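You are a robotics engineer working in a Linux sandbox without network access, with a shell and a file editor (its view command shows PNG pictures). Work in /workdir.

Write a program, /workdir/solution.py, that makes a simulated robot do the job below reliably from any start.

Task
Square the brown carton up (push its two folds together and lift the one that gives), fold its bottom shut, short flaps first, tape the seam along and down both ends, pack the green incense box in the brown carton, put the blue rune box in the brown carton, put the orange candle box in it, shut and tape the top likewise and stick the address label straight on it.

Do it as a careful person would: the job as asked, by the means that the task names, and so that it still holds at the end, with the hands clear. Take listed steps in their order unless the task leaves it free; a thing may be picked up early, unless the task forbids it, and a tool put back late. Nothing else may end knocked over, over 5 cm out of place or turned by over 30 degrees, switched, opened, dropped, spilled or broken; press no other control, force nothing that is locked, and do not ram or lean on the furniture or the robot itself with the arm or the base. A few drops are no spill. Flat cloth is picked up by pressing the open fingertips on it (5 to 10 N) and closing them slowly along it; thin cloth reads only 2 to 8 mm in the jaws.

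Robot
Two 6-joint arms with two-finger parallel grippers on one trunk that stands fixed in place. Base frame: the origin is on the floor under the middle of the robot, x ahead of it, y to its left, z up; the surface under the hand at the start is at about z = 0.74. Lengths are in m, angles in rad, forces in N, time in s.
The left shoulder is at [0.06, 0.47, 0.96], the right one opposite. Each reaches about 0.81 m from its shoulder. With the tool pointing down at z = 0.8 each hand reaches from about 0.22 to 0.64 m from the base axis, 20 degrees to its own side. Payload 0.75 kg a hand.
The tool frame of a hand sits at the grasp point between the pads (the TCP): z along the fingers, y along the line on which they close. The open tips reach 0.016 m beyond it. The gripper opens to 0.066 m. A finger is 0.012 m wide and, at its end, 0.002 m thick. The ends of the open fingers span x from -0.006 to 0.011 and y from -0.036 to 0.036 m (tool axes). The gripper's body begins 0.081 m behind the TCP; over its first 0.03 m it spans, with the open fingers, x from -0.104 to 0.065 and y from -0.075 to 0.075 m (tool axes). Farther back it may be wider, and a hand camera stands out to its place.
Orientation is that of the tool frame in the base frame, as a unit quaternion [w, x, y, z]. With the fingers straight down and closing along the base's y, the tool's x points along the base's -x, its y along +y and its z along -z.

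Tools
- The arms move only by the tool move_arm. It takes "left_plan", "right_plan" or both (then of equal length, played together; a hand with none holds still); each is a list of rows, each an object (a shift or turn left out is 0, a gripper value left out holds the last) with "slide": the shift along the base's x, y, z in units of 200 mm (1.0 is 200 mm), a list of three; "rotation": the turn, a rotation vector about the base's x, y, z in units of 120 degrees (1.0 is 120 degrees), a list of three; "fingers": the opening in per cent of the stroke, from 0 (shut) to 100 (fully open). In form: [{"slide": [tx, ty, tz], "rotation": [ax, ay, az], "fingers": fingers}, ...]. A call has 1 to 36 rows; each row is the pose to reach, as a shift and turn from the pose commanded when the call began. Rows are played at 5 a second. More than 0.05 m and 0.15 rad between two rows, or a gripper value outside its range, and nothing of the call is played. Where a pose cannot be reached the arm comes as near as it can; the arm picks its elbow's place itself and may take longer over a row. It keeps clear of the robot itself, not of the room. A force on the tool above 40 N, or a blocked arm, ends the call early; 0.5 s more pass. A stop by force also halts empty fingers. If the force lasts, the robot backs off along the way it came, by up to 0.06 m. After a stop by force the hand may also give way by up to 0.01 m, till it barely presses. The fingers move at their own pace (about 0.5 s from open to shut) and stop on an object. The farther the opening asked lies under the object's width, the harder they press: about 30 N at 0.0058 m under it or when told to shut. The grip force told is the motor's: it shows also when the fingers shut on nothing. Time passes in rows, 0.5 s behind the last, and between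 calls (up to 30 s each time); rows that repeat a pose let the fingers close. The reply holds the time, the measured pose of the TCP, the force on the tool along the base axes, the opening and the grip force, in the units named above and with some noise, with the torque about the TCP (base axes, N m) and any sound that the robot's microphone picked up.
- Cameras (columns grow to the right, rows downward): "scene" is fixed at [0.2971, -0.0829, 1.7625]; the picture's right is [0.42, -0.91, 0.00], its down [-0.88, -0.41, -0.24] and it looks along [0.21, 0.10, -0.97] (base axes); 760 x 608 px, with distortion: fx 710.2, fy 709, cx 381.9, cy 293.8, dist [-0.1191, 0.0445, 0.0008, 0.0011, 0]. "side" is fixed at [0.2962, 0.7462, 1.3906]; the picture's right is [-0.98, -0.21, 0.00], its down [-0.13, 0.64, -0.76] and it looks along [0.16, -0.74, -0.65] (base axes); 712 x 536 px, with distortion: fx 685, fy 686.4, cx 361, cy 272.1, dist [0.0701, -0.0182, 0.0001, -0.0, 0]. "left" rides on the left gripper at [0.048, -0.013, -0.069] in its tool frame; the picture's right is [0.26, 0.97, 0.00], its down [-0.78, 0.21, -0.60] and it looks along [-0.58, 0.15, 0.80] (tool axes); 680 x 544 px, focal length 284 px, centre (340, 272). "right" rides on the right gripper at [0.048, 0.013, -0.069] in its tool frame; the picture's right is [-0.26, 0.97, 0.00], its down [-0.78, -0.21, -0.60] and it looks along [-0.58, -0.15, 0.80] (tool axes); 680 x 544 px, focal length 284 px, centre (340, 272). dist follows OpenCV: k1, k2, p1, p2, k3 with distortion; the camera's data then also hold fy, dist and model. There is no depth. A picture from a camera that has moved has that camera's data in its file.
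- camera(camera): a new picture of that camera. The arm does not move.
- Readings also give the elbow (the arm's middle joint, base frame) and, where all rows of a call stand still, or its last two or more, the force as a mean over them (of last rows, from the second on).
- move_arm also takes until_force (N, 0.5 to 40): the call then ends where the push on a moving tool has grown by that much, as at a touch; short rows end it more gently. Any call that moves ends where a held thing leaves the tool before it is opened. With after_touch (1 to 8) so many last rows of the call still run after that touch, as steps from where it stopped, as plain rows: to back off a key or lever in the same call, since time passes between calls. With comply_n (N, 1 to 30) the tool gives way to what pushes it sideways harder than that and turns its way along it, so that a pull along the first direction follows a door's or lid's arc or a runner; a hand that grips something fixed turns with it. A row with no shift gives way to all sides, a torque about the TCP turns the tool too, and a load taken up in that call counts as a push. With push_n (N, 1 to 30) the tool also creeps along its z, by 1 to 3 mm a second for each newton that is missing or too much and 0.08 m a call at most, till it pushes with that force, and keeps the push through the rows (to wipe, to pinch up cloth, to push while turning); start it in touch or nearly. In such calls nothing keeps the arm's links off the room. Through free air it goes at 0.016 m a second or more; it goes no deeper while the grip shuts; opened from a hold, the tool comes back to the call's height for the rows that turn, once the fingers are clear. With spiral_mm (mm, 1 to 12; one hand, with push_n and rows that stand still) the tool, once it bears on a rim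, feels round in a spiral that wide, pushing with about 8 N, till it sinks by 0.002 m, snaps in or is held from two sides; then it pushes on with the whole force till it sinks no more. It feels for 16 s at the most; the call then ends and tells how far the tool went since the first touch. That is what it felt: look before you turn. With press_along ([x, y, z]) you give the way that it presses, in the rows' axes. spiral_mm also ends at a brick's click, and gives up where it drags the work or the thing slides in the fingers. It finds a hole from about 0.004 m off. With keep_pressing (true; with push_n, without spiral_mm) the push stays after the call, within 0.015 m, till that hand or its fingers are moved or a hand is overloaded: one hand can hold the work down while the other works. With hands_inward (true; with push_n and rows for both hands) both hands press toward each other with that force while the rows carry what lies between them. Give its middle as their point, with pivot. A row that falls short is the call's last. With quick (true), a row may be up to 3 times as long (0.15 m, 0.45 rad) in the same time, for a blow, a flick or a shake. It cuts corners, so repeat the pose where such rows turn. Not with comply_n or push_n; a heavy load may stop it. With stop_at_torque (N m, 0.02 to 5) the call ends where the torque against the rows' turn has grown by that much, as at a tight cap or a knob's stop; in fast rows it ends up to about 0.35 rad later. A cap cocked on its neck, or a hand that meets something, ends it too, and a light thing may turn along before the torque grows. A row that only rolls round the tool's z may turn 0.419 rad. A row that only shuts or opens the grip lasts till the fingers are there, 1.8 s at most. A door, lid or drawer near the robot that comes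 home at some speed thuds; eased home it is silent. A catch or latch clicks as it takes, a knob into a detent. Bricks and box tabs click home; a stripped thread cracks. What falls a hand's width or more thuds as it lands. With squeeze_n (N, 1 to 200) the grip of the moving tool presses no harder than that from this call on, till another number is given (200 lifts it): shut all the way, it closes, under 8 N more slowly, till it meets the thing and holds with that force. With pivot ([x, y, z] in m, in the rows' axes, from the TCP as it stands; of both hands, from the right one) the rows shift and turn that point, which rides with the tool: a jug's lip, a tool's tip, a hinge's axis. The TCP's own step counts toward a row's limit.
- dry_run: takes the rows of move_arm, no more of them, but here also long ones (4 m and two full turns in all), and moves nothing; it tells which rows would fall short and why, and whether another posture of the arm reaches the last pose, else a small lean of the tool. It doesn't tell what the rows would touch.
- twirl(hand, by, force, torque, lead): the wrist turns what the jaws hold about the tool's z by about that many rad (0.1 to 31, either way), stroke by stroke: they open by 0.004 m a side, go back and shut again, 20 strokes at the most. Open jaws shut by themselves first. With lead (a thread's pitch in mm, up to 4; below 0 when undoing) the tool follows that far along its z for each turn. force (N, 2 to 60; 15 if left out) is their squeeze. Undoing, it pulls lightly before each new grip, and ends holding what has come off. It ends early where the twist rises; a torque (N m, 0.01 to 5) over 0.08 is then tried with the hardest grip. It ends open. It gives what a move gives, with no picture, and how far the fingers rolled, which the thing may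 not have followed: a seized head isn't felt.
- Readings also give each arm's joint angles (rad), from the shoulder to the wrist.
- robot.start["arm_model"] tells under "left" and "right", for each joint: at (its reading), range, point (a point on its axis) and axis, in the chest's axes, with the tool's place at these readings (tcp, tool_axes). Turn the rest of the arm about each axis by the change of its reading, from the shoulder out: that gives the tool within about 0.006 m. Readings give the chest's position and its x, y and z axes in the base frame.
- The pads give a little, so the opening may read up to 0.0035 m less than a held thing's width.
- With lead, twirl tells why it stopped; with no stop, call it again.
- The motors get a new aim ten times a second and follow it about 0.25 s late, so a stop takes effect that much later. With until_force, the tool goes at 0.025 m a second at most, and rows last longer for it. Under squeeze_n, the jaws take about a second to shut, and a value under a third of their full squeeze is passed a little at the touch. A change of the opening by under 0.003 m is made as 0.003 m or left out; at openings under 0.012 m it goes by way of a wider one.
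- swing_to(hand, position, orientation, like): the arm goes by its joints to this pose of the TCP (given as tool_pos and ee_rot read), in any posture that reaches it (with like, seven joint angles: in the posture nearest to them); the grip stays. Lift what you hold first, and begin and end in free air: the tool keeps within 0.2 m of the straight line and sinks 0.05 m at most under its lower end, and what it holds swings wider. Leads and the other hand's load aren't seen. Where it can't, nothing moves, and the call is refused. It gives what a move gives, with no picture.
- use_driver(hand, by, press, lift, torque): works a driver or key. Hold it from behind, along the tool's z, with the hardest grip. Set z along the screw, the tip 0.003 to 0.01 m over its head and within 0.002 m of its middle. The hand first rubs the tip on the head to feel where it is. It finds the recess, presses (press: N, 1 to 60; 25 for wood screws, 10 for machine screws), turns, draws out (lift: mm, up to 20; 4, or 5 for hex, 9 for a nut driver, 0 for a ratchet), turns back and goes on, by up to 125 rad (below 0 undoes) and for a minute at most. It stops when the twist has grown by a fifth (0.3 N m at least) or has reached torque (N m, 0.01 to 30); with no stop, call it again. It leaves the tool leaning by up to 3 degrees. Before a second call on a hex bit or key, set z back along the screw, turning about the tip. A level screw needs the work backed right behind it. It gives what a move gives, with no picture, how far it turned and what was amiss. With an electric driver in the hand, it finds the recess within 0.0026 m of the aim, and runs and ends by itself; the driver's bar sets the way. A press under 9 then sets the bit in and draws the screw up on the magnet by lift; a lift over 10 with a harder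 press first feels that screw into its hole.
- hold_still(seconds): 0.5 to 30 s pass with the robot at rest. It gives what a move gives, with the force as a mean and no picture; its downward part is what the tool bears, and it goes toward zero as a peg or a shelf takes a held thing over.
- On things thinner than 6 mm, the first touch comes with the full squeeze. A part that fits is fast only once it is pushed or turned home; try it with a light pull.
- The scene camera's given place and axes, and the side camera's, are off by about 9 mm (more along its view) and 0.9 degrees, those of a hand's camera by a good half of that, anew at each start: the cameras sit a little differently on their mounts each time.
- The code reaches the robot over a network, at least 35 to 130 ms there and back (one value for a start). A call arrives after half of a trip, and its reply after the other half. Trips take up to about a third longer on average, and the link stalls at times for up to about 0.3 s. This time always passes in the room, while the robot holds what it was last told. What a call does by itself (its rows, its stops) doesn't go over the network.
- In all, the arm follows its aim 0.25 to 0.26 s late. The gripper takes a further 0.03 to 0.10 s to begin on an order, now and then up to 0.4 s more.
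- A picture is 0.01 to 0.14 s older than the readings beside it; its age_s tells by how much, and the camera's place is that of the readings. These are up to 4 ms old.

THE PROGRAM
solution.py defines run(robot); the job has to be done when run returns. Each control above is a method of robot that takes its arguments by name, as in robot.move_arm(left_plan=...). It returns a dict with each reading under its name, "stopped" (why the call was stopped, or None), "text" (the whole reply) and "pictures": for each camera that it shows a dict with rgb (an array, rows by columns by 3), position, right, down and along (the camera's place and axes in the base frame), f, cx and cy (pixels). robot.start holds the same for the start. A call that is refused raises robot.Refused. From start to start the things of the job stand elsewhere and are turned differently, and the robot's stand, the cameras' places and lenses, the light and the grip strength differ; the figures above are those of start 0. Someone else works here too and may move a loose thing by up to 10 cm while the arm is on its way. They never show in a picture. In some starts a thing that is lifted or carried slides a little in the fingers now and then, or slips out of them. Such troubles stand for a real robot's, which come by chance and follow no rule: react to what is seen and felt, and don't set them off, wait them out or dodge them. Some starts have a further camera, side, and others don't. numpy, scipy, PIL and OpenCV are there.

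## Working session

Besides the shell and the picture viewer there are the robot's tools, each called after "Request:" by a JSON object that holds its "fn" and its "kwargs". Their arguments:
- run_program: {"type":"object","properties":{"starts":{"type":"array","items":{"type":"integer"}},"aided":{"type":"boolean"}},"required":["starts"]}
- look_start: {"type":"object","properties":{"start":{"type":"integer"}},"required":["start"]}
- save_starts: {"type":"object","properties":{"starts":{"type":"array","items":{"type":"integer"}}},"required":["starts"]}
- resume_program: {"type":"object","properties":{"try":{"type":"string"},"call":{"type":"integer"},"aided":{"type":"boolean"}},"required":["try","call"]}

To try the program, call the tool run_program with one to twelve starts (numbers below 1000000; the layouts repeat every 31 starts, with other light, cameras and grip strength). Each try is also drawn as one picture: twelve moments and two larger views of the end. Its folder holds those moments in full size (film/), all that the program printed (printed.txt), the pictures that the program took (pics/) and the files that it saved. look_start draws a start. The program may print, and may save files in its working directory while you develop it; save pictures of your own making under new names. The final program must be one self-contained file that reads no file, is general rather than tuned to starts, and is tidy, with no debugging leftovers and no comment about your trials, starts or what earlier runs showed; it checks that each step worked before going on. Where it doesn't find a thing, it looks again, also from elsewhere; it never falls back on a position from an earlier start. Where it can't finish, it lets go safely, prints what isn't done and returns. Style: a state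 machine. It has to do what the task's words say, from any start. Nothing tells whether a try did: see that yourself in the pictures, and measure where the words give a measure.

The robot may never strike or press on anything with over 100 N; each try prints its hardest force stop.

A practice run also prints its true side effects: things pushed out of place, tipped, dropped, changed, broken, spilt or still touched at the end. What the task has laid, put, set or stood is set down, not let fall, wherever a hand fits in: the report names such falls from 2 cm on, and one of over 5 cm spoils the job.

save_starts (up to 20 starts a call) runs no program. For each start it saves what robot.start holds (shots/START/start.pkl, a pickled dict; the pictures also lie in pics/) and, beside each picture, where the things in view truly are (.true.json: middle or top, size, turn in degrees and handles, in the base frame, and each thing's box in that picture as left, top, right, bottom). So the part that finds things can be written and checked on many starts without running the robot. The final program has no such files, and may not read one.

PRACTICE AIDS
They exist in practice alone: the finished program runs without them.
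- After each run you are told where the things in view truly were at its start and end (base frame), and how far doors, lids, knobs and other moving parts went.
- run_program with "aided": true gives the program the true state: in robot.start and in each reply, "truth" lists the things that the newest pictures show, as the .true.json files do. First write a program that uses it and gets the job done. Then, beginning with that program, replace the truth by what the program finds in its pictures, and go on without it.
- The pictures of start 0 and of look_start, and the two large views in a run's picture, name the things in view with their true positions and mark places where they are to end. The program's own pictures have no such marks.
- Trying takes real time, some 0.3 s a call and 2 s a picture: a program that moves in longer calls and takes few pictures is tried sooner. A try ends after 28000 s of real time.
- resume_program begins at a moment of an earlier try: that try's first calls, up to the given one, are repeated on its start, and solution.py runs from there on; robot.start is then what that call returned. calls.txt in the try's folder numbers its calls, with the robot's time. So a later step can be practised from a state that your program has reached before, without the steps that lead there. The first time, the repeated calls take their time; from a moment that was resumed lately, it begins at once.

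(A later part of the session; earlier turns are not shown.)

```bash
cd /workdir; cat sl.sh; cat runs/085_start93/log.txt | cut -c1-220
```

```text
#!/bin/bash
# sl.sh [n]: the logs of the last n tries
for d in $(ls -d runs/*/ | sort | tail -${1:-1}); do echo "== $d"; cut -c1-${W:-200} $d/log.txt | grep -E "${G:-.}"; grep -v "^Trouble" $d/printed.txt | tail -4 | cut -c1-300; done
0 SURVEY M (461,9,818) h90 2 0 0 0 0 | T d(-4,-1,-0) dh-0.2 tilt0 2 0 -0 0 0 / 0 -0 0 0
50 LINE_UP cf0.91 w1.00 M (466,-23,818) h90 2 0 0 0 0 | T d(-4,-1,-0) dh-0.2 tilt0 2 0 -0 0 0 / 0 -0 0 0
64 SQUARE cf0.88 feel(1,-1) w0.97 M (465,-71,818) h91 77 0 0 0 0 | T d(-4,-1,-0) dh-0.2 tilt0 77 0 -0 0 0 / 0 -0 0 0
91 STAND cf0.88 w0.97 M (423,3,866) h92 84 -9 -9 1 -0 | T d(-4,-1,-0) dh-0.2 tilt0 84 -9 -9 0 0 / 0 -0 -0 2
115 SHORT_FLAPS cf0.97 w0.86 M (423,4,866) h92 84 63 60 1 -0 | T d(-4,2,-0) dh-0.4 tilt0 87 63 61 -2 -1 / 0 -0 2 1
130 LONG_FLAPS cf0.71 w0.96 M (423,12,866) h94 90 87 87 36 30 | T d(-4,-2,-0) dh-0.2 tilt0 90 86 85 35 30 / 0 -0 1 1
164 CREASE cf0.97 w0.79 M (416,14,866) h100 90 87 87 43 47 | T d(-3,-1,0) dh-0.0 tilt0 90 86 86 44 44 / 0 -0 1 1
178 TURN cf0.87 w0.92 M (455,-68,866) h123 90 87 87 43 47 | T d(-4,-1,-0) dh-0.4 tilt0 90 86 86 44 43 / 0 -0 1 1
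193 TAKE_GUN cf0.73 w24.7 M (455,-68,866) h123 90 87 87 43 47 | T d(-4,-1,-0) dh-0.4 tilt0 90 86 86 44 43 / 0 -0 1 1
    73 c(-3,-3) w22.3 est(-142,1,-54) true(-141,-4,-54) 4 r
    76 c(-3,-3) w22.3 est(-127,2,-64) true(-127,-3,-65) 4 snap
    79 c(-3,-3) w22.3 est(-126,2,-64) true(-126,-1,-65) 4 
    79 c(-3,-3) w22.6 est(-126,2,-67) true(-126,-4,-65) 4 
    79 c(-3,-3) w22.6 est(-126,2,-66) true(-126,-1,-65) 4 
    79 c(-3,-3) w22.6 est(-126,2,-66) true(-126,-1,-65) 4 
    68 c(-3,-3) w23.8 est(-124,2,-64) true(-126,0,-67) 9 
    68 c(-3,-3) w24.7 est(-121,3,-62) true(-126,-0,-66) 12 
    68 c(-3,-3) w25.9 est(-118,3,-61) true(-126,-0,-65) 16 
    68 c(-3,-3) w25.9 est(-118,3,-46) true(-126,-2,-53) 17 
    68 c(-3,-3) w26.2 est(-118,3,-35) true(-126,-1,-40) 17 r
    68 c(-3,-3) w26.2 est(-117,3,-20) true(-126,-1,-25) 17 
    68 c(-3,-3) w26.4 est(-117,4,-7) true(-126,-1,-12) 18 r
    68 c(-2,-3) w26.6 est(-116,4,-5) true(-127,-1,-10) 18 
    85 c(-3,-3) w21.8 est(-107,1,23) true(-104,-1,29) -0 snaprsnapr
    88 c(-3,-3) w21.8 est(-109,3,8) true(-107,1,15) -0 r
    90 c(-3,-3) w21.8 est(-9,1,23) true(-7,1,24) -0 rr
    95 c(-3,-3) w21.8 est(144,0,2) true(149,1,-6) -0 rrr
    97 c(-3,-3) w21.8 est(121,-3,-11) true(126,-2,-17) 1 r
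    99 c(-3,-3) w21.8 est(126,-1,-9) true(126,1,-17) 0 
    68 c(-3,-3) w21.8 est(125,-1,-19) true(127,-1,-27) -0 r
    68 c(-3,-3) w21.8 est(125,-2,-34) true(127,-3,-44) -1 r
    68 c(-3,-3) w21.8 est(125,-2,-50) true(127,-3,-57) 0 
    2 c(-4,-3) w23.8 est(196,-0,61) true(199,-3,62) -8 snap
[[(162, 2, 1), (45,), (0.02, 135, 58)]]
207 TAPE rg0.67/13(-3,-0,-2) rg0.61/13(-2,3,-4) cf0.85 FLAWED M (454,-67,866) h124 90 90 90 90 90 | T d(-5,1,0) dh-0.2 tilt0 90 90 90 90 90 / 1 -0 1 1
275 INSPECT_TAPE #################0.54 #####0.47 M (454,-69,866) h124 90 90 90 90 90 | T d(-5,-1,0) dh0.1 tilt0 90 90 90 90 90 / 1 -0 1 1
    73 c(-6,-4) w22.8 est(-142,-1,-62) true(-138,-4,-61) 5 r
    76 c(-6,-4) w22.8 est(-131,0,-68) true(-127,-1,-68) 6 snap
    79 c(-6,-4) w22.8 est(-125,0,-67) true(-127,-3,-68) 6 
    79 c(-6,-4) w22.8 est(-125,1,-66) true(-127,-3,-68) 7 
    79 c(-6,-4) w22.8 est(-125,1,-66) true(-127,-3,-65) 6 
    79 c(-6,-4) w22.8 est(-125,0,-65) true(-127,-3,-65) 6 
    68 c(-6,-4) w23.8 est(-123,1,-63) true(-127,-3,-64) 9 
    68 c(-6,-4) w24.7 est(-121,2,-63) true(-127,-2,-67) 13 
    68 c(-6,-4) w25.2 est(-121,3,-52) true(-126,-4,-55) 14 
    68 c(-6,-4) w25.2 est(-121,2,-37) true(-127,-4,-41) 14 r
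    68 c(-6,-4) w25.2 est(-121,2,-22) true(-127,-4,-27) 14 
    68 c(-6,-4) w25.2 est(-121,2,-8) true(-126,-4,-11) 14 r
    68 c(-6,-4) w25.2 est(-121,2,-3) true(-127,-6,-7) 14 
    85 c(-6,-4) w21.8 est(-105,1,23) true(-106,-12,22) 1 rrr
    88 c(-6,-4) w21.8 est(-106,0,16) true(-104,-11,15) 1 
    90 c(-6,-4) w21.8 est(-9,0,23) true(-9,-11,22) 1 rr
    95 c(-6,-4) w21.8 est(143,0,0) true(142,-7,-1) 0 rrr
    97 c(-6,-4) w21.8 est(128,0,-11) true(126,-7,-11) 1 r
    99 c(-6,-4) w21.8 est(126,1,-9) true(126,-6,-12) -0 
    68 c(-6,-4) w21.8 est(125,-0,-18) true(127,-7,-22) -0 r
    68 c(-6,-4) w21.8 est(125,-0,-33) true(126,-5,-35) -0 
    68 c(-6,-4) w21.8 est(125,-0,-48) true(127,-3,-53) -1 r
    2 c(-6,-4) w23.5 est(193,2,61) true(203,2,61) -7 snap
[[(162, 2, 1), (45,), (0.02, 135, 58)]]
278 TAPE rg0.67/13(-4,2,-4) cf0.84 FLAWED M (454,-67,866) h124 90 90 90 90 90 | T d(-7,3,0) dh-0.3 tilt0 90 90 90 90 90 / 1 -0 0 1
335 INSPECT_TAPE #################0.50 #####0.48 M (457,-71,866) h124 90 90 90 90 90 | T d(-5,-0,0) dh0.0 tilt0 90 90 90 90 90 / 1 -0 0 1
    73 c(-8,-4) w21.8 est(-141,0,-46) true(-135,2,-44) 1 r
    76 c(-8,-4) w21.8 est(-132,1,-53) true(-126,4,-53) 1 
    79 c(-8,-4) w21.8 est(-125,2,-50) true(-126,4,-51) 2 
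    79 c(-8,-4) w21.8 est(-125,1,-50) true(-126,3,-51) 2 
    79 c(-8,-4) w21.8 est(-125,1,-50) true(-126,3,-51) 2 
    79 c(-8,-4) w21.8 est(-125,1,-49) true(-126,3,-51) 2 
    68 c(-8,-4) w23.0 est(-124,2,-53) true(-126,4,-52) 6 
    68 c(-8,-4) w24.0 est(-122,4,-51) true(-126,4,-51) 10 
    68 c(-8,-4) w25.0 est(-120,4,-50) true(-127,5,-53) 14 
    68 c(-8,-4) w24.7 est(-120,3,-34) true(-126,6,-39) 13 snapr
    68 c(-8,-4) w24.7 est(-120,3,-19) true(-126,3,-25) 13 
    68 c(-8,-4) w25.0 est(-120,3,-8) true(-126,2,-10) 13 r
    68 c(-8,-4) w25.0 est(-120,3,-1) true(-126,4,-4) 14 
    85 c(-8,-4) w21.8 est(-107,1,24) true(-102,6,31) -0 snaprsnapr
    88 c(-8,-4) w21.8 est(-107,4,7) true(-102,8,15) -0 
    90 c(-8,-4) w21.8 est(-11,0,23) true(-7,5,25) -0 rr
    95 c(-8,-5) w21.8 est(141,-0,2) true(148,7,-6) 0 rrr
    97 c(-8,-5) w21.8 est(119,-2,-10) true(126,2,-18) 1 r
    99 c(-8,-5) w21.8 est(125,-1,-7) true(126,5,-17) -0 
    68 c(-8,-5) w21.8 est(125,-2,-17) true(126,4,-26) -0 r
    68 c(-8,-5) w21.8 est(125,-1,-32) true(126,4,-41) 0 r
    68 c(-8,-5) w21.8 est(125,-2,-47) true(127,4,-57) -0 
    2 c(-8,-5) w23.8 est(194,-0,59) true(196,3,61) -8 snap
[[(162, 2, 1), (45,), (0.02, 135, 58)]]
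338 TAPE rg0.66/13(-5,1,-4) cf0.83 FLAWED M (457,-70,866) h124 90 90 90 90 90 | T d(-9,4,0) dh-0.4 tilt0 90 90 90 90 90 / 1 -0 -0 1
393 INSPECT_TAPE #################0.47 #####0.47 M (461,-75,866) h124 90 90 90 90 90 | T d(-5,-1,0) dh0.2 tilt0 90 90 90 90 90 / 1 -0 -0 1
396 PUT_GUN tr0.90 M (461,-75,866) h124 90 90 90 90 90 | T d(-5,-1,0) dh0.2 tilt0 90 90 90 90 90 / 1 -0 -0 1
412 TURN cf0.88 w0.91 M (419,-1,866) h91 90 90 90 90 90 | T d(-4,-1,0) dh-0.1 tilt0 90 90 90 90 90 / 1 -0 -0 1
427 TIP_OVER cf0.86 w0.94 M (468,-0,818) h90 90 1 -0 4 -1 | T d(-4,-0,0) dh0.3 tilt0 90 1 -0 1 -0 / 90 90 90 90
444 STAND cf0.75 w0.97 M (421,0,793) h90 90 -8 -9 1 0 | T d(-3,-0,0) dh-0.2 tilt0 90 -8 -9 1 -0 / 90 90 90 90
468 SPREAD cf0.92 w0.97 M (422,-5,793) h87 90 -8 -9 -41 -36 | T d(-4,-1,1) dh-0.1 tilt0 90 -8 -9 -40 -36 / 90 90 90 90
482 SPREAD cf0.93 w0.96 M (420,-4,793) h87 90 -43 -42 -41 -36 | T d(-3,-1,1) dh-0.2 tilt0 90 -42 -42 -40 -36 / 90 90 90 90
495 PICK cf1.00 w34.6 M (420,-4,793) h87 90 -43 -42 -41 -36 | T d(-3,-1,1) dh-0.2 tilt0 90 -42 -42 -40 -36 / 90 90 90 90
510 STOW cf0.84 w0.96 tr0.75 green(0,45,-32)2 M (419,-4,793) h87 90 -43 -42 -40 -36 | T d(-4,-1,1) dh-0.2 tilt0 90 -42 -42 -40 -36 / 90 90 90 90
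527 PICK cf1.00 w51.6 M (419,-4,793) h87 90 -43 -42 -40 -36 | T d(-4,-1,1) dh-0.2 tilt0 90 -42 -42 -40 -36 / 90 90 90 90
538 STOW cf0.82 w0.94 tr0.85 blue (-44,-22,-29)0 M (420,-4,793) h87 90 -43 -42 -40 -36 | T d(-4,-1,1) dh-0.2 tilt0 90 -42 -42 -40 -36 / 90 90 90 90
555 PICK cf1.00 w54.5 M (420,-4,793) h87 90 -43 -42 -40 -36 | T d(-4,-1,1) dh-0.2 tilt0 90 -42 -42 -40 -36 / 90 90 90 90
565 STOW cf0.91 w0.93 tr0.73 orang(44,-23,-20)-1 M (419,-4,793) h87 90 -43 -42 -40 -36 | T d(-4,-1,1) dh-0.2 tilt0 90 -42 -42 -40 -36 / 90 90 90 90
579 SHORT_FLAPS cf0.88 w0.91 M (423,-5,793) h87 90 60 60 -40 -36 | T d(-4,-1,1) dh-0.3 tilt0 90 61 60 -40 -36 / 90 90 90 90
594 LONG_FLAPS cf0.90 w0.91 M (420,-4,793) h90 90 87 87 26 24 | T d(-4,-2,1) dh-0.5 tilt0 90 84 84 26 24 / 90 90 90 90
629 CREASE cf0.94 w0.93 M (419,2,793) h94 90 87 87 45 46 | T d(-4,-2,1) dh-0.1 tilt0 90 86 86 44 44 / 90 90 90 90
643 TURN cf0.96 w0.93 M (457,-67,793) h139 90 87 87 45 46 | T d(-4,-1,1) dh-0.0 tilt0 90 86 86 44 44 / 90 90 90 90
656 TAKE_GUN cf0.82 w22.6 M (457,-67,793) h139 90 87 87 45 46 | T d(-4,-1,1) dh0.0 tilt0 90 86 86 44 44 / 90 90 90 90
    73 c(-4,-3) w21.8 est(-139,-1,-50) true(-138,-4,-49) 1 
    76 c(-4,-3) w21.8 est(-126,-1,-51) true(-126,-4,-49) 0 
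    79 c(-4,-3) w22.1 est(-128,-1,-57) true(-125,-6,-52) 2 r
    68 c(-4,-3) w23.5 est(-124,-2,-52) true(-126,-7,-55) 8 
    68 c(-4,-3) w24.5 est(-123,-3,-50) true(-126,-8,-54) 12 
    68 c(-4,-3) w25.2 est(-123,-1,-43) true(-126,-7,-45) 13 snapr
    68 c(-4,-3) w25.4 est(-123,0,-34) true(-125,-5,-36) 14 
    68 c(-4,-3) w25.4 est(-123,0,-18) true(-125,-6,-22) 14 r
    68 c(-4,-3) w25.4 est(-123,0,-3) true(-126,-4,-6) 14 r
    85 c(-4,-3) w21.8 est(-107,-0,27) true(-105,-5,23) 0 
    88 c(-4,-3) w21.8 est(-108,-1,17) true(-106,-7,14) 0 r
    90 c(-4,-3) w21.8 est(-9,-1,22) true(-5,-8,21) -1 rr
    95 c(-4,-3) w21.8 est(143,-4,2) true(140,-6,1) -0 rrrr
    97 c(-4,-3) w21.8 est(129,1,-10) true(127,-2,-15) -2 r
    99 c(-4,-3) w23.8 est(126,0,-29) true(126,-4,-31) -8 
    68 c(-4,-3) w25.0 est(122,-1,-52) true(127,-8,-58) -13 
    2 c(-4,-3) w24.0 est(198,1,59) true(206,-4,56) -9 snap
[[(141, 30, 1), (35,), (-0.03, 135, 58)]]
673 TAPE rg0.65/11(-4,4,-3) rg0.59/11(-3,4,-1) cf0.97 FLAWED M (457,-66,793) h139 90 90 90 90 90 | T d(-5,0,1) dh-0.2 tilt0 90 90 90 90 90 / 90 90 90 90
731 INSPECT_TAPE #################0.51 ##...-0.01 M (457,-67,793) h139 90 90 90 90 90 | T d(-5,-1,1) dh0.1 tilt0 90 90 90 90 90 / 90 90 90 90
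    73 c(-8,-2) w21.8 est(-141,1,-50) true(-138,-5,-51) 1 
    76 c(-8,-2) w21.8 est(-129,0,-50) true(-126,-5,-52) 2 r
    79 c(-8,-2) w22.3 est(-128,0,-55) true(-126,-4,-53) 3 
    68 c(-8,-2) w23.8 est(-125,-2,-51) true(-125,-7,-53) 9 
    68 c(-8,-2) w24.7 est(-124,-2,-49) true(-126,-7,-53) 12 
    68 c(-8,-2) w25.7 est(-123,-1,-47) true(-126,-7,-51) 15 
    68 c(-8,-2) w25.9 est(-123,0,-41) true(-126,-5,-44) 15 snapr
    68 c(-8,-2) w25.9 est(-123,0,-25) true(-126,-5,-29) 16 
    68 c(-8,-2) w25.9 est(-123,0,-9) true(-126,-5,-13) 16 r
    68 c(-8,-2) w25.9 est(-122,1,-1) true(-126,-2,-6) 16 
    85 c(-8,-2) w21.8 est(-106,1,29) true(-103,-4,24) 0 snap
    88 c(-8,-2) w21.8 est(-108,-2,18) true(-104,-6,15) 0 r
    90 c(-8,-2) w21.8 est(-9,2,18) true(-3,-2,16) -0 rr
    95 c(-8,-2) w21.8 est(142,-2,-6) true(140,-3,-6) -1 rrrrrr
    97 c(-8,-2) w22.1 est(130,-2,-14) true(126,-4,-13) -2 
    99 c(-8,-2) w23.5 est(124,-2,-24) true(126,-8,-25) -7 
    68 c(-8,-2) w25.2 est(122,-2,-54) true(126,-11,-55) -12 snapr
    2 c(-8,-2) w24.5 est(204,-1,63) true(215,-9,61) -11 snap
[[(141, 30, 1), (35,), (-0.03, 135, 58)]]
734 TAPE rg0.68/8(-5,4,-1) rg0.63/8(-4,2,-3) cf0.82 FLAWED M (456,-65,793) h139 90 90 90 90 90 | T d(-8,4,1) dh-0.2 tilt0 90 90 90 90 90 / 90 90 90 90
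calls 795 cpu 140
```

```bash
cd /workdir && cat p/h_tape.py
```

```text
# ------------------------------------------------------------------ taping

ON_WALL, ON_TOP, TAIL = HALF_LENGTH + ROLLER, BOARD - 0.0005 + ROLLER, -0.05      # places of the roller's middle
TAPE_SHOWS = 0.18                                       # by so much tape is stronger in colour than card
SLIPPING = (0.008, 0.003, 0.008, 0.025, 0.07, 0.025)    # spreads of a thing's pose between the fingers
LEANS = (-15, -8, -22)                                  # of the fingers on the gun's handle


def gun_grip(lean):
    """The tool in the gun's frame: only the pads are on the handle, as near to the roll as leaves that free to turn."""
    return touch(Pose(), vec(-0.177 + 0.0008 * lean, 0.032, -0.0135), aim(0, lean, 180)).pose


class Strip:
    """The gun hand's steps for a strip: up the right end, along the seam, down the left end, and the cut.

    A hard push across the gun pries the jaws open, so on the ends it lies as flat as the table and the arm allow:
    at the slopes steep and low at the strip's ends, and flatter towards the top by a share of what is gained in height.
    """

    def __init__(self, top, grasp, steep, low, share):
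        self.top, self.grasp = top, grasp
        self.steep, self.low = (steep, min(176, steep + 22 * share)), (low, max(-4, low - 16 * share))
        self.along = self.level = 0.0       # how far off the carton has been felt to be

    def at(self, x, z, slope=92, ahead=0.0, down=0.0):
        gun = self.top @ Pose((x + self.along, 0, z + self.level), Rx(rad(-90)) @ Rz(rad(180 - slope)))
        return Step(gun @ self.grasp.inv(), self.top.R @ vec(ahead, 0, -down), self.grasp.p)

    def up(self, z, force=0.0, off=0.0):
        return self.at(-ON_WALL - off, z, np.interp(z, (TAIL, 0), self.steep), force)

    def down(self, z, force=0.0, off=0.0):
        return self.at(ON_WALL + off, z, np.interp(z, (TAIL, 0), self.low), -force)

    def roller(self, arm, width):
        """Where the roller is. If the jaws have opened beyond that width, the gun has turned downwards in them."""
        hand = self.top.inv() @ arm.pose
        lever, turn = hand.R @ self.grasp.p, np.interp(arm.width - width, (0.0001, 0.0003, 0.01), (0, 0.04, 0.53))
        return hand.p + lever - vec(self.along, 0, self.level) + turn * np.sign(lever[0]) * vec(lever[2], 0, -lever[0])

    def lower(self):
        return [self.at(-ON_WALL - 0.025, 0.03), self.up(0, 0, 0.022), self.up(TAIL, 0, 0.015)]

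    def hop(self, x, z):
        """From there at the right end's top to over the seam."""
        return [self.at(x, z, self.steep[1]), self.at(x, 0.028, self.steep[1]), self.at(max(x, -0.106), 0.028)]

    def begin(self, x):
        at = self.at
        return [at(x + 0.008, ON_TOP, 92, 0, 10), at(-0.01, ON_TOP, 92, 0, 10), at(-0.01, ON_TOP), at(-0.01, ON_TOP + 0.008)]

    def go_on(self):
        at = self.at
        return [at(-0.015, ON_TOP), at(-0.015, ON_TOP, 90, 0, 10), at(0.054, ON_TOP, 68, 0, 10), at(0.114, ON_TOP, 50, 0, 9),
                at(0.123, ON_TOP, 47, 0, 3), at(0.138, ON_TOP, 22 + self.low[1] / 2), self.down(-0.007, 0, 0.015)]

    def cut(self):
        return [self.at(ON_WALL, TAIL, 66, -3), self.at(ON_WALL + 0.04, TAIL, 66), self.at(ON_WALL + 0.045, 0.07, 68)]

    def steps(self):
        return (self.lower() + [self.up(TAIL)] + self.hop(-ON_WALL, 0) + self.begin(-0.106) + self.go_on()
                + [self.down(-0.007), self.down(TAIL)] + self.cut())


def holding_shut(top, lean):
    """The other hand's steps: its open fingers press both long flaps down, one on either side of the seam."""
    def at(x, z, force=0.0):
        return touch(top, vec(x, 0, z), aim(180, lean), REAR_CORNER, -Z * force)

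    return [at(0.05, 0.075), at(0.05, 0.05), at(0.05, 0.003, 18), at(0.05, 0.006), at(0.055, 0.04), at(0.1, 0.05)]


def bracing(top, x, heading, lean):
    """Then it steadies the carton from the far flap, beside the tape."""
    def at(z, force=0.0):
        return touch(top, vec(x, -0.058, z), aim(heading, lean), REAR_CORNER, -Z * force)

    return [at(0.035), at(0.003), at(0.003, 22), at(0.003), at(0.04)]


class TapeWork(CartonWork):
    """Fetching the tape gun, taping the seam with it and putting it back."""

    def __init__(self, robot):
        super().__init__(robot)
        self.gun_home = None            # where the gun belongs while it is in use

    def regrasp(self, arm, views, pivots=(0,)):
        """Learn from pictures how the thing in a hand lies, pivoted between the pads by about one of these angles."""
        held, pin = Thing(arm.thing.name, arm.thing.parts, arm.grasp), Pose(X * 0.003)

        def score(pivot):
            held.put(arm.pose @ pin @ Pose(R=Ry(rad(pivot))) @ pin.inv(), SLIPPING)
            return showing(held, views, self.things)

        score(max(pivots, key=score))
        fit([held], views, self.things, (12, 8, 4, 2))
        seen = agreement(held, views, self.things) > SURE * 0.7
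        if seen:
            arm.carry(arm.thing, arm.pose.inv() @ held.pose)
        return seen

    def take(self, arm, thing, grasp, least):
        """Close a hand on a thing that it has been put around."""
        self.grip([arm], 0)
        if arm.width < least:
            raise Trouble(f"the {arm.hand} hand has missed the {thing.name}")
        arm.carry(thing, grasp)
        arm.origin = arm.aim
        self.things = [other for other in self.things if other is not thing]

    def release(self, arm, opening):
        arm.carry(None)
        self.grip([arm], opening)

    # -------------------------------------------------------------- the gun

    def carry_gun(self, goal):
        """Take the gun to a posture so that its weight twists it least between the pads.

        If need be, the wrist turns over on the way while it is nearly straight and the forearm nearly level.
        """
        arm = self.right
        start, detours = arm.goal, [[]]
        for lift, pitch, share in around((0.3, 0, 0.6, -0.3), (0, 0.15, 0.3, -0.15), (0.5, 0, 1)):
            level = (start[0] + (goal[0] - start[0]) * share, lift, math.pi / 2 - lift - pitch)
            detours.append([vec(*level, q[3], math.copysign(0.25, q[4]), q[5]) for q in (start, goal)])

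        def cost(vias):
            ends = [start, *vias, goal]
            R = arm.fk(np.vstack([np.linspace(a, b, 12) for a, b in zip(ends, ends[1:])])).R
            twist = np.abs((np.cross(R @ arm.load[1], Z) * R[..., 1]).sum(-1)).max() * self.gun.weight
            return max(twist, 0.15) + 0.004 * np.abs(np.diff(ends, axis=0)).sum()

        self.travel(arm, goal, detours=sorted(detours, key=cost))

    def tipping(self, home, lying, hanging, twist, towards, swivel, tilt):
        """Steps from over the lying gun to the lifted one, given the grip for either. It is first stood up on its toe.

        Where the wrist cannot turn far enough, the gun lies a little twisted about the grip.
        """
        home = home @ flat_pose(*lying.p[:2], rad(twist)) @ Pose(-lying.p * (1, 1, 0))
        corners, side = np.vstack([part.corners() for part in self.gun.parts]), Rz(rad(towards)) @ X
        toe, steps = corners[np.argmax(corners @ (side - Z))], []
        for t in np.linspace(0, 1, 7):
            gun = Pose(toe, Rz(rad(swivel) * t ** 1.5) @ rv(np.cross(Z, side) * rad(tilt) * t)) @ Pose(-toe)
            gun = gun.moved(Z * (corners[:, 2].min() - (gun @ corners)[:, 2].min()))
            steps.append(Step(home @ gun @ lying.toward(hanging, t)))
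        return ([steps[0].moved(home.R @ vec(-0.005, 0, 0.055))] + steps
                + [steps[-1].moved(Z * 0.03), steps[-1].moved(Z * 0.08)])

    def gun_way(self, home, grips):
        """The best way to take the gun from a pose, or lay it there, with one of these pairs of grips."""
        arm, gun = self.right, self.gun
        solids, touchable = self.surroundings(gun, *self.trays), [self.table] + solids_of(self.trays)
        held = gun.balls(grips[0][1].inv())

        def room(postures):
            return np.minimum(clearance(arm.cover(postures, 0.04), solids, touchable),
                              clearance(arm.cover(postures, 0.02, held), solids) + 0.005)

        options = around(range(len(grips)), (0, 8, -8, 15, -15), (0, 25, -25, 50, -50, 65, -65), range(-120, 121, 30),
                         (79, 70))
        way = best_way(arm, lambda k, *rest: self.tipping(home, *grips[k], *rest), options, room,
                       strays((0, 0, 0, 0, 79), (0.04, 0.006, 0.001, 0.0008, 0.012)))
        if way is None:
            raise NoWay("the tape gun is out of reach")
        return way

    def fetching(self):
        """The best way to take the gun from where it lies, and the grip that it gives."""
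        grips = [(gun_grip(lean),) * 2 for lean in LEANS]
        way = self.gun_way(self.gun.pose, grips)
        return way, grips[way.option[0]][0]

    def take_gun(self):
        arm, gun = self.right, self.gun
        self.spot(gun)
        way, grip = self.fetching()
        self.approach({arm: way}, 0.04)
        self.confirm(gun, arm)
        steps = self.tipping(gun.pose, grip, grip, *way.option[1:])
        self.follow({arm: [steps[1].toward(steps[0], 0.25)]}, 0.015)
        self.settle(arm)
        self.follow({arm: [steps[1].moved(-Z * 0.001)]}, 0.004)
        self.take(arm, gun, grip.inv(), 0.012)
        self.gun_home = self.gun_home or gun.pose
        arm.load = (Z * 4, arm.grasp @ vec(-0.175, 0.04, 0))
        self.follow({arm: steps[2:-2]}, 0.012)
        arm.carry(gun, arm.grasp)
        self.follow({arm: steps[-2:]}, 0.012)

    def put_gun_back(self):
        """Stand the gun on its toe and lay it down; if need be, it pivots between the pads as it goes down."""
        arm, gun = self.right, self.gun
        grip = arm.grasp.inv()
        way = self.gun_way(self.gun_home, [(grip, grip)] + [(Pose(grip.p, gun_grip(lean).R), grip) for lean in LEANS])
        self.carry_gun(way.postures[-1])
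        self.follow({arm: [way.steps[-2], way.steps[-3].moved(Z * 0.012)]}, 0.02)
        self.settle(arm)
        self.follow({arm: way.steps[-3:-2]}, 0.004)
        arm.load = (Z * 4, arm.grasp @ vec(-0.175, 0.04, 0))
        self.follow({arm: way.steps[-4:0:-1]}, 0.012)
        gun.put(self.gun_home @ gun.rest.inv())
        self.release(arm, 0.04)
        self.follow({arm: way.steps[:1]})
        self.things.append(gun)
        self.rest(arm)
        if self.track(gun, self.visit(arm, gun.centre) + [self.picture(self.scene)]) < SURE:
            self.spot(gun)
        astray = norm(gun.centre - self.gun_home @ gun.pose.inv() @ gun.centre)
        if astray > 0.04 or gun.pose.gap(self.gun_home)[1] > rad(26):
            raise Trouble("the tape gun has not come to lie in its place")
        self.gun_home = None

    # -------------------------------------------------------------- the seam

    def taping_ways(self, grasp):
        """Ways for the gun hand, and for the other one holding and bracing."""
        left, right, carton = self.left, self.right, self.carton
        if abs(wrap(carton.ground.yaw - rad(132))) > rad(25):
            raise NoWay("the carton is turned the wrong way for taping")
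        held, solids = self.gun.balls(grasp), self.obstacles(carton, self.gun)
        tape = best_way(right, lambda *slopes: Strip(carton.top, grasp, *slopes).steps(),
                        around((172, 162, 152, 147, 141, 134), (2, 10, 17, 23, 30, 38), (1, 0.5, 0)),
                        lambda postures: clearance(right.cover(postures, 0.02, held), solids),
                        strays((172, 2, 1), (0.004, 0.006, 0.12)), enough=0.008)
        if tape is None:
            raise NoWay("the seam is out of the gun's reach")
        along = (carton.top.inv() @ right.fk(tape.postures[::3]).p)[:, 0]
        first, second = [swept(right.cover(tape.postures[::3][part], 0.02, held)) for part in (along < 0, along > -0.06)]
        hold = self.plan(left, lambda lean: holding_shut(carton.top, lean), around((45, 55, 35, 25)), strays(45, [0.003]),
                         moving=[carton], opening=STROKE, other=first, least=-0.005)
        brace = self.plan(left, lambda *option: bracing(carton.top, *option),
                          around((-0.03, 0.02, 0.06), (135, 120, 150), (58, 50, 66)),
                          strays((-0.03, 135, 58), (0.5, 0.002, 0.004)), moving=[carton], other=second, least=-0.005)
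        return {"tape": tape, "hold": hold, "brace": brace}

    def taping_place(self):
        def place(ahead, aside, turn):
            return flat_pose(max(0.455, self.edge + 0.08) + ahead, aside, rad(124 + turn))

        return self.place_for(partial(self.taping_ways, self.fetching()[1].inv()),
                              around((0, 0.02, -0.02), (-0.07, -0.09, -0.05, -0.025, 0, 0.03), (0, 8, 16)), place,
                              strays((0, -0.07, 0), (3, 2, 0.006)))

    def poise_gun(self):
        """Hang the gun beside the seam's end. It pivots between the pads as it is carried, so look how it hangs."""
        left, right = self.left, self.right
        for pivots in (np.r_[-60:40:3], np.r_[-6:7:3], (0,)):
            self.carry_gun(self.taping_ways(right.grasp)["tape"].postures[0])
            self.settle(right)
            before, roll = right.grasp, right.pose @ right.grasp @ self.gun.parts[1].pose.p
            views = self.glance(left, roll, 0.27, deg(self.carton.ground.yaw) - 205, 55) + [self.picture(self.scene)]
            if not self.regrasp(right, views, pivots):
                raise Trouble("the tape gun is not to be made out in the hand")
            if before.gap(right.grasp)[0] < 0.008:
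                break

    def tape(self):
        """Lay one strip. It is sound if it rips off the roll at its first end and does not snap before the cut."""
        left, right, carton = self.left, self.right, self.carton
        self.poise_gun()
        tape, hold, brace = self.taping_ways(right.grasp).values()
        holds = self.come_to(carton, {left: hold}, STROKE)[left]
        strip = Strip(carton.top, right.grasp, *tape.option)
        roller = partial(strip.roller, right, right.width)

        def go(steps, pace=0.008):
            self.follow({right: steps}, pace)

        def roll(wall, z, goal, force):
            """Roll along an end wall, from a height till the roller is at another; gives the height asked for last."""
            for _ in range(8):
                if (goal - roller()[2]) * np.sign(goal - TAIL / 2) < 0.004:
                    break
                z += np.clip(goal - roller()[2], -0.015, 0.015)
                go([wall(z, force)])
            return z

        self.follow({left: holds[1:3]}, 0.006)
        carton.expect(**{name: (90, 0) for name in carton.FLAPS})
        go(strip.lower(), 0.015)
        self.settle(right)
        self.listen()
        go([strip.up(TAIL), strip.up(TAIL, 2)])
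        strip.along += np.clip(roller()[0] + ON_WALL, -0.012, 0.012)
        for push in (5, 6.5, 8, 9.5):
            go([strip.up(TAIL, push)])
            begun = "rip" in self.listen()
            if begun:
                break
        z = roll(strip.up, TAIL, -0.002, push + 1.5)
        x = max(roller()[0], -ON_WALL)
        go(strip.hop(x, z))
        self.settle(right)
        x = max(x, -0.106)
        go([strip.at(x, ON_TOP), strip.at(x, ON_TOP, 92, 0.5, 8)])
        strip.level += np.clip(roller()[2] - ON_TOP, -0.006, 0.006)
        go(strip.begin(x))

        self.follow({left: holds[3:]}, 0.012)
        self.travel(left, brace.postures[0], 0)
        self.follow({left: brace.anew()[1:3]}, 0.008)
        go(strip.go_on())
        self.settle(right)
        go([strip.down(-0.007), strip.down(-0.007, 2)])
        strip.along += np.clip(roller()[0] - ON_WALL, -0.012, 0.012)
        go([strip.down(-0.007, 6)])
        roll(strip.down, -0.007, TAIL, 7)
        snapped = "snap" in self.listen()
        go(strip.cut())
        self.follow({left: brace.anew()[3:]}, 0.01)
        self.carry_gun(tape.postures[0])
        return begun and not snapped

    def tape_shows(self, views, line, aside):
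        """For points on a line of the carton: how much stronger their colour is than that so far aside (nan if hidden)."""
        points = self.carton.top @ (line[:, None] + Y * vec(-0.007, 0.007, -aside, aside)[:, None])
        votes = []
        for view in views:
            seen, strength = view.shows(points), View.sample(view.strength, view.project(points))
            card = np.median(strength[:, 2:][seen[:, 2:]]) if seen[:, 2:].any() else np.nan
            votes.append(np.where(seen[:, :2].all(1), strength[:, :2].min(1) - card, np.nan))
        return np.fmax.reduce(votes)

    def look_at_tape(self):
        """Whether tape covers the whole seam, and whether it goes down the left end; also reads the long flaps."""
        carton, views = self.carton, self.look_round()
        share = self.locate(views, **{name: (90, 0) for name in carton.FLAPS})
        seam = self.tape_shows(views, np.linspace((-0.1, 0, BOARD), (0.1, 0, BOARD), 17), 0.062)
        if share < SURE or (seam > TAPE_SHOWS).mean() < 0.3:
            if self.locate(views, near=(50, 25), far=(50, 25)) < SURE:
                raise Trouble("the carton is not as expected")
            return False, False
        facing = [view for view in views if (carton.top.inv() @ view.pose.p)[0] > HALF_LENGTH + 0.08] or views
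        tail = self.tape_shows(facing, np.linspace((HALF_LENGTH, 0, -0.008), (HALF_LENGTH, 0, -0.036), 5), 0.05)
        return not (seam < TAPE_SHOWS).any(), not (tail < TAPE_SHOWS).any()
```

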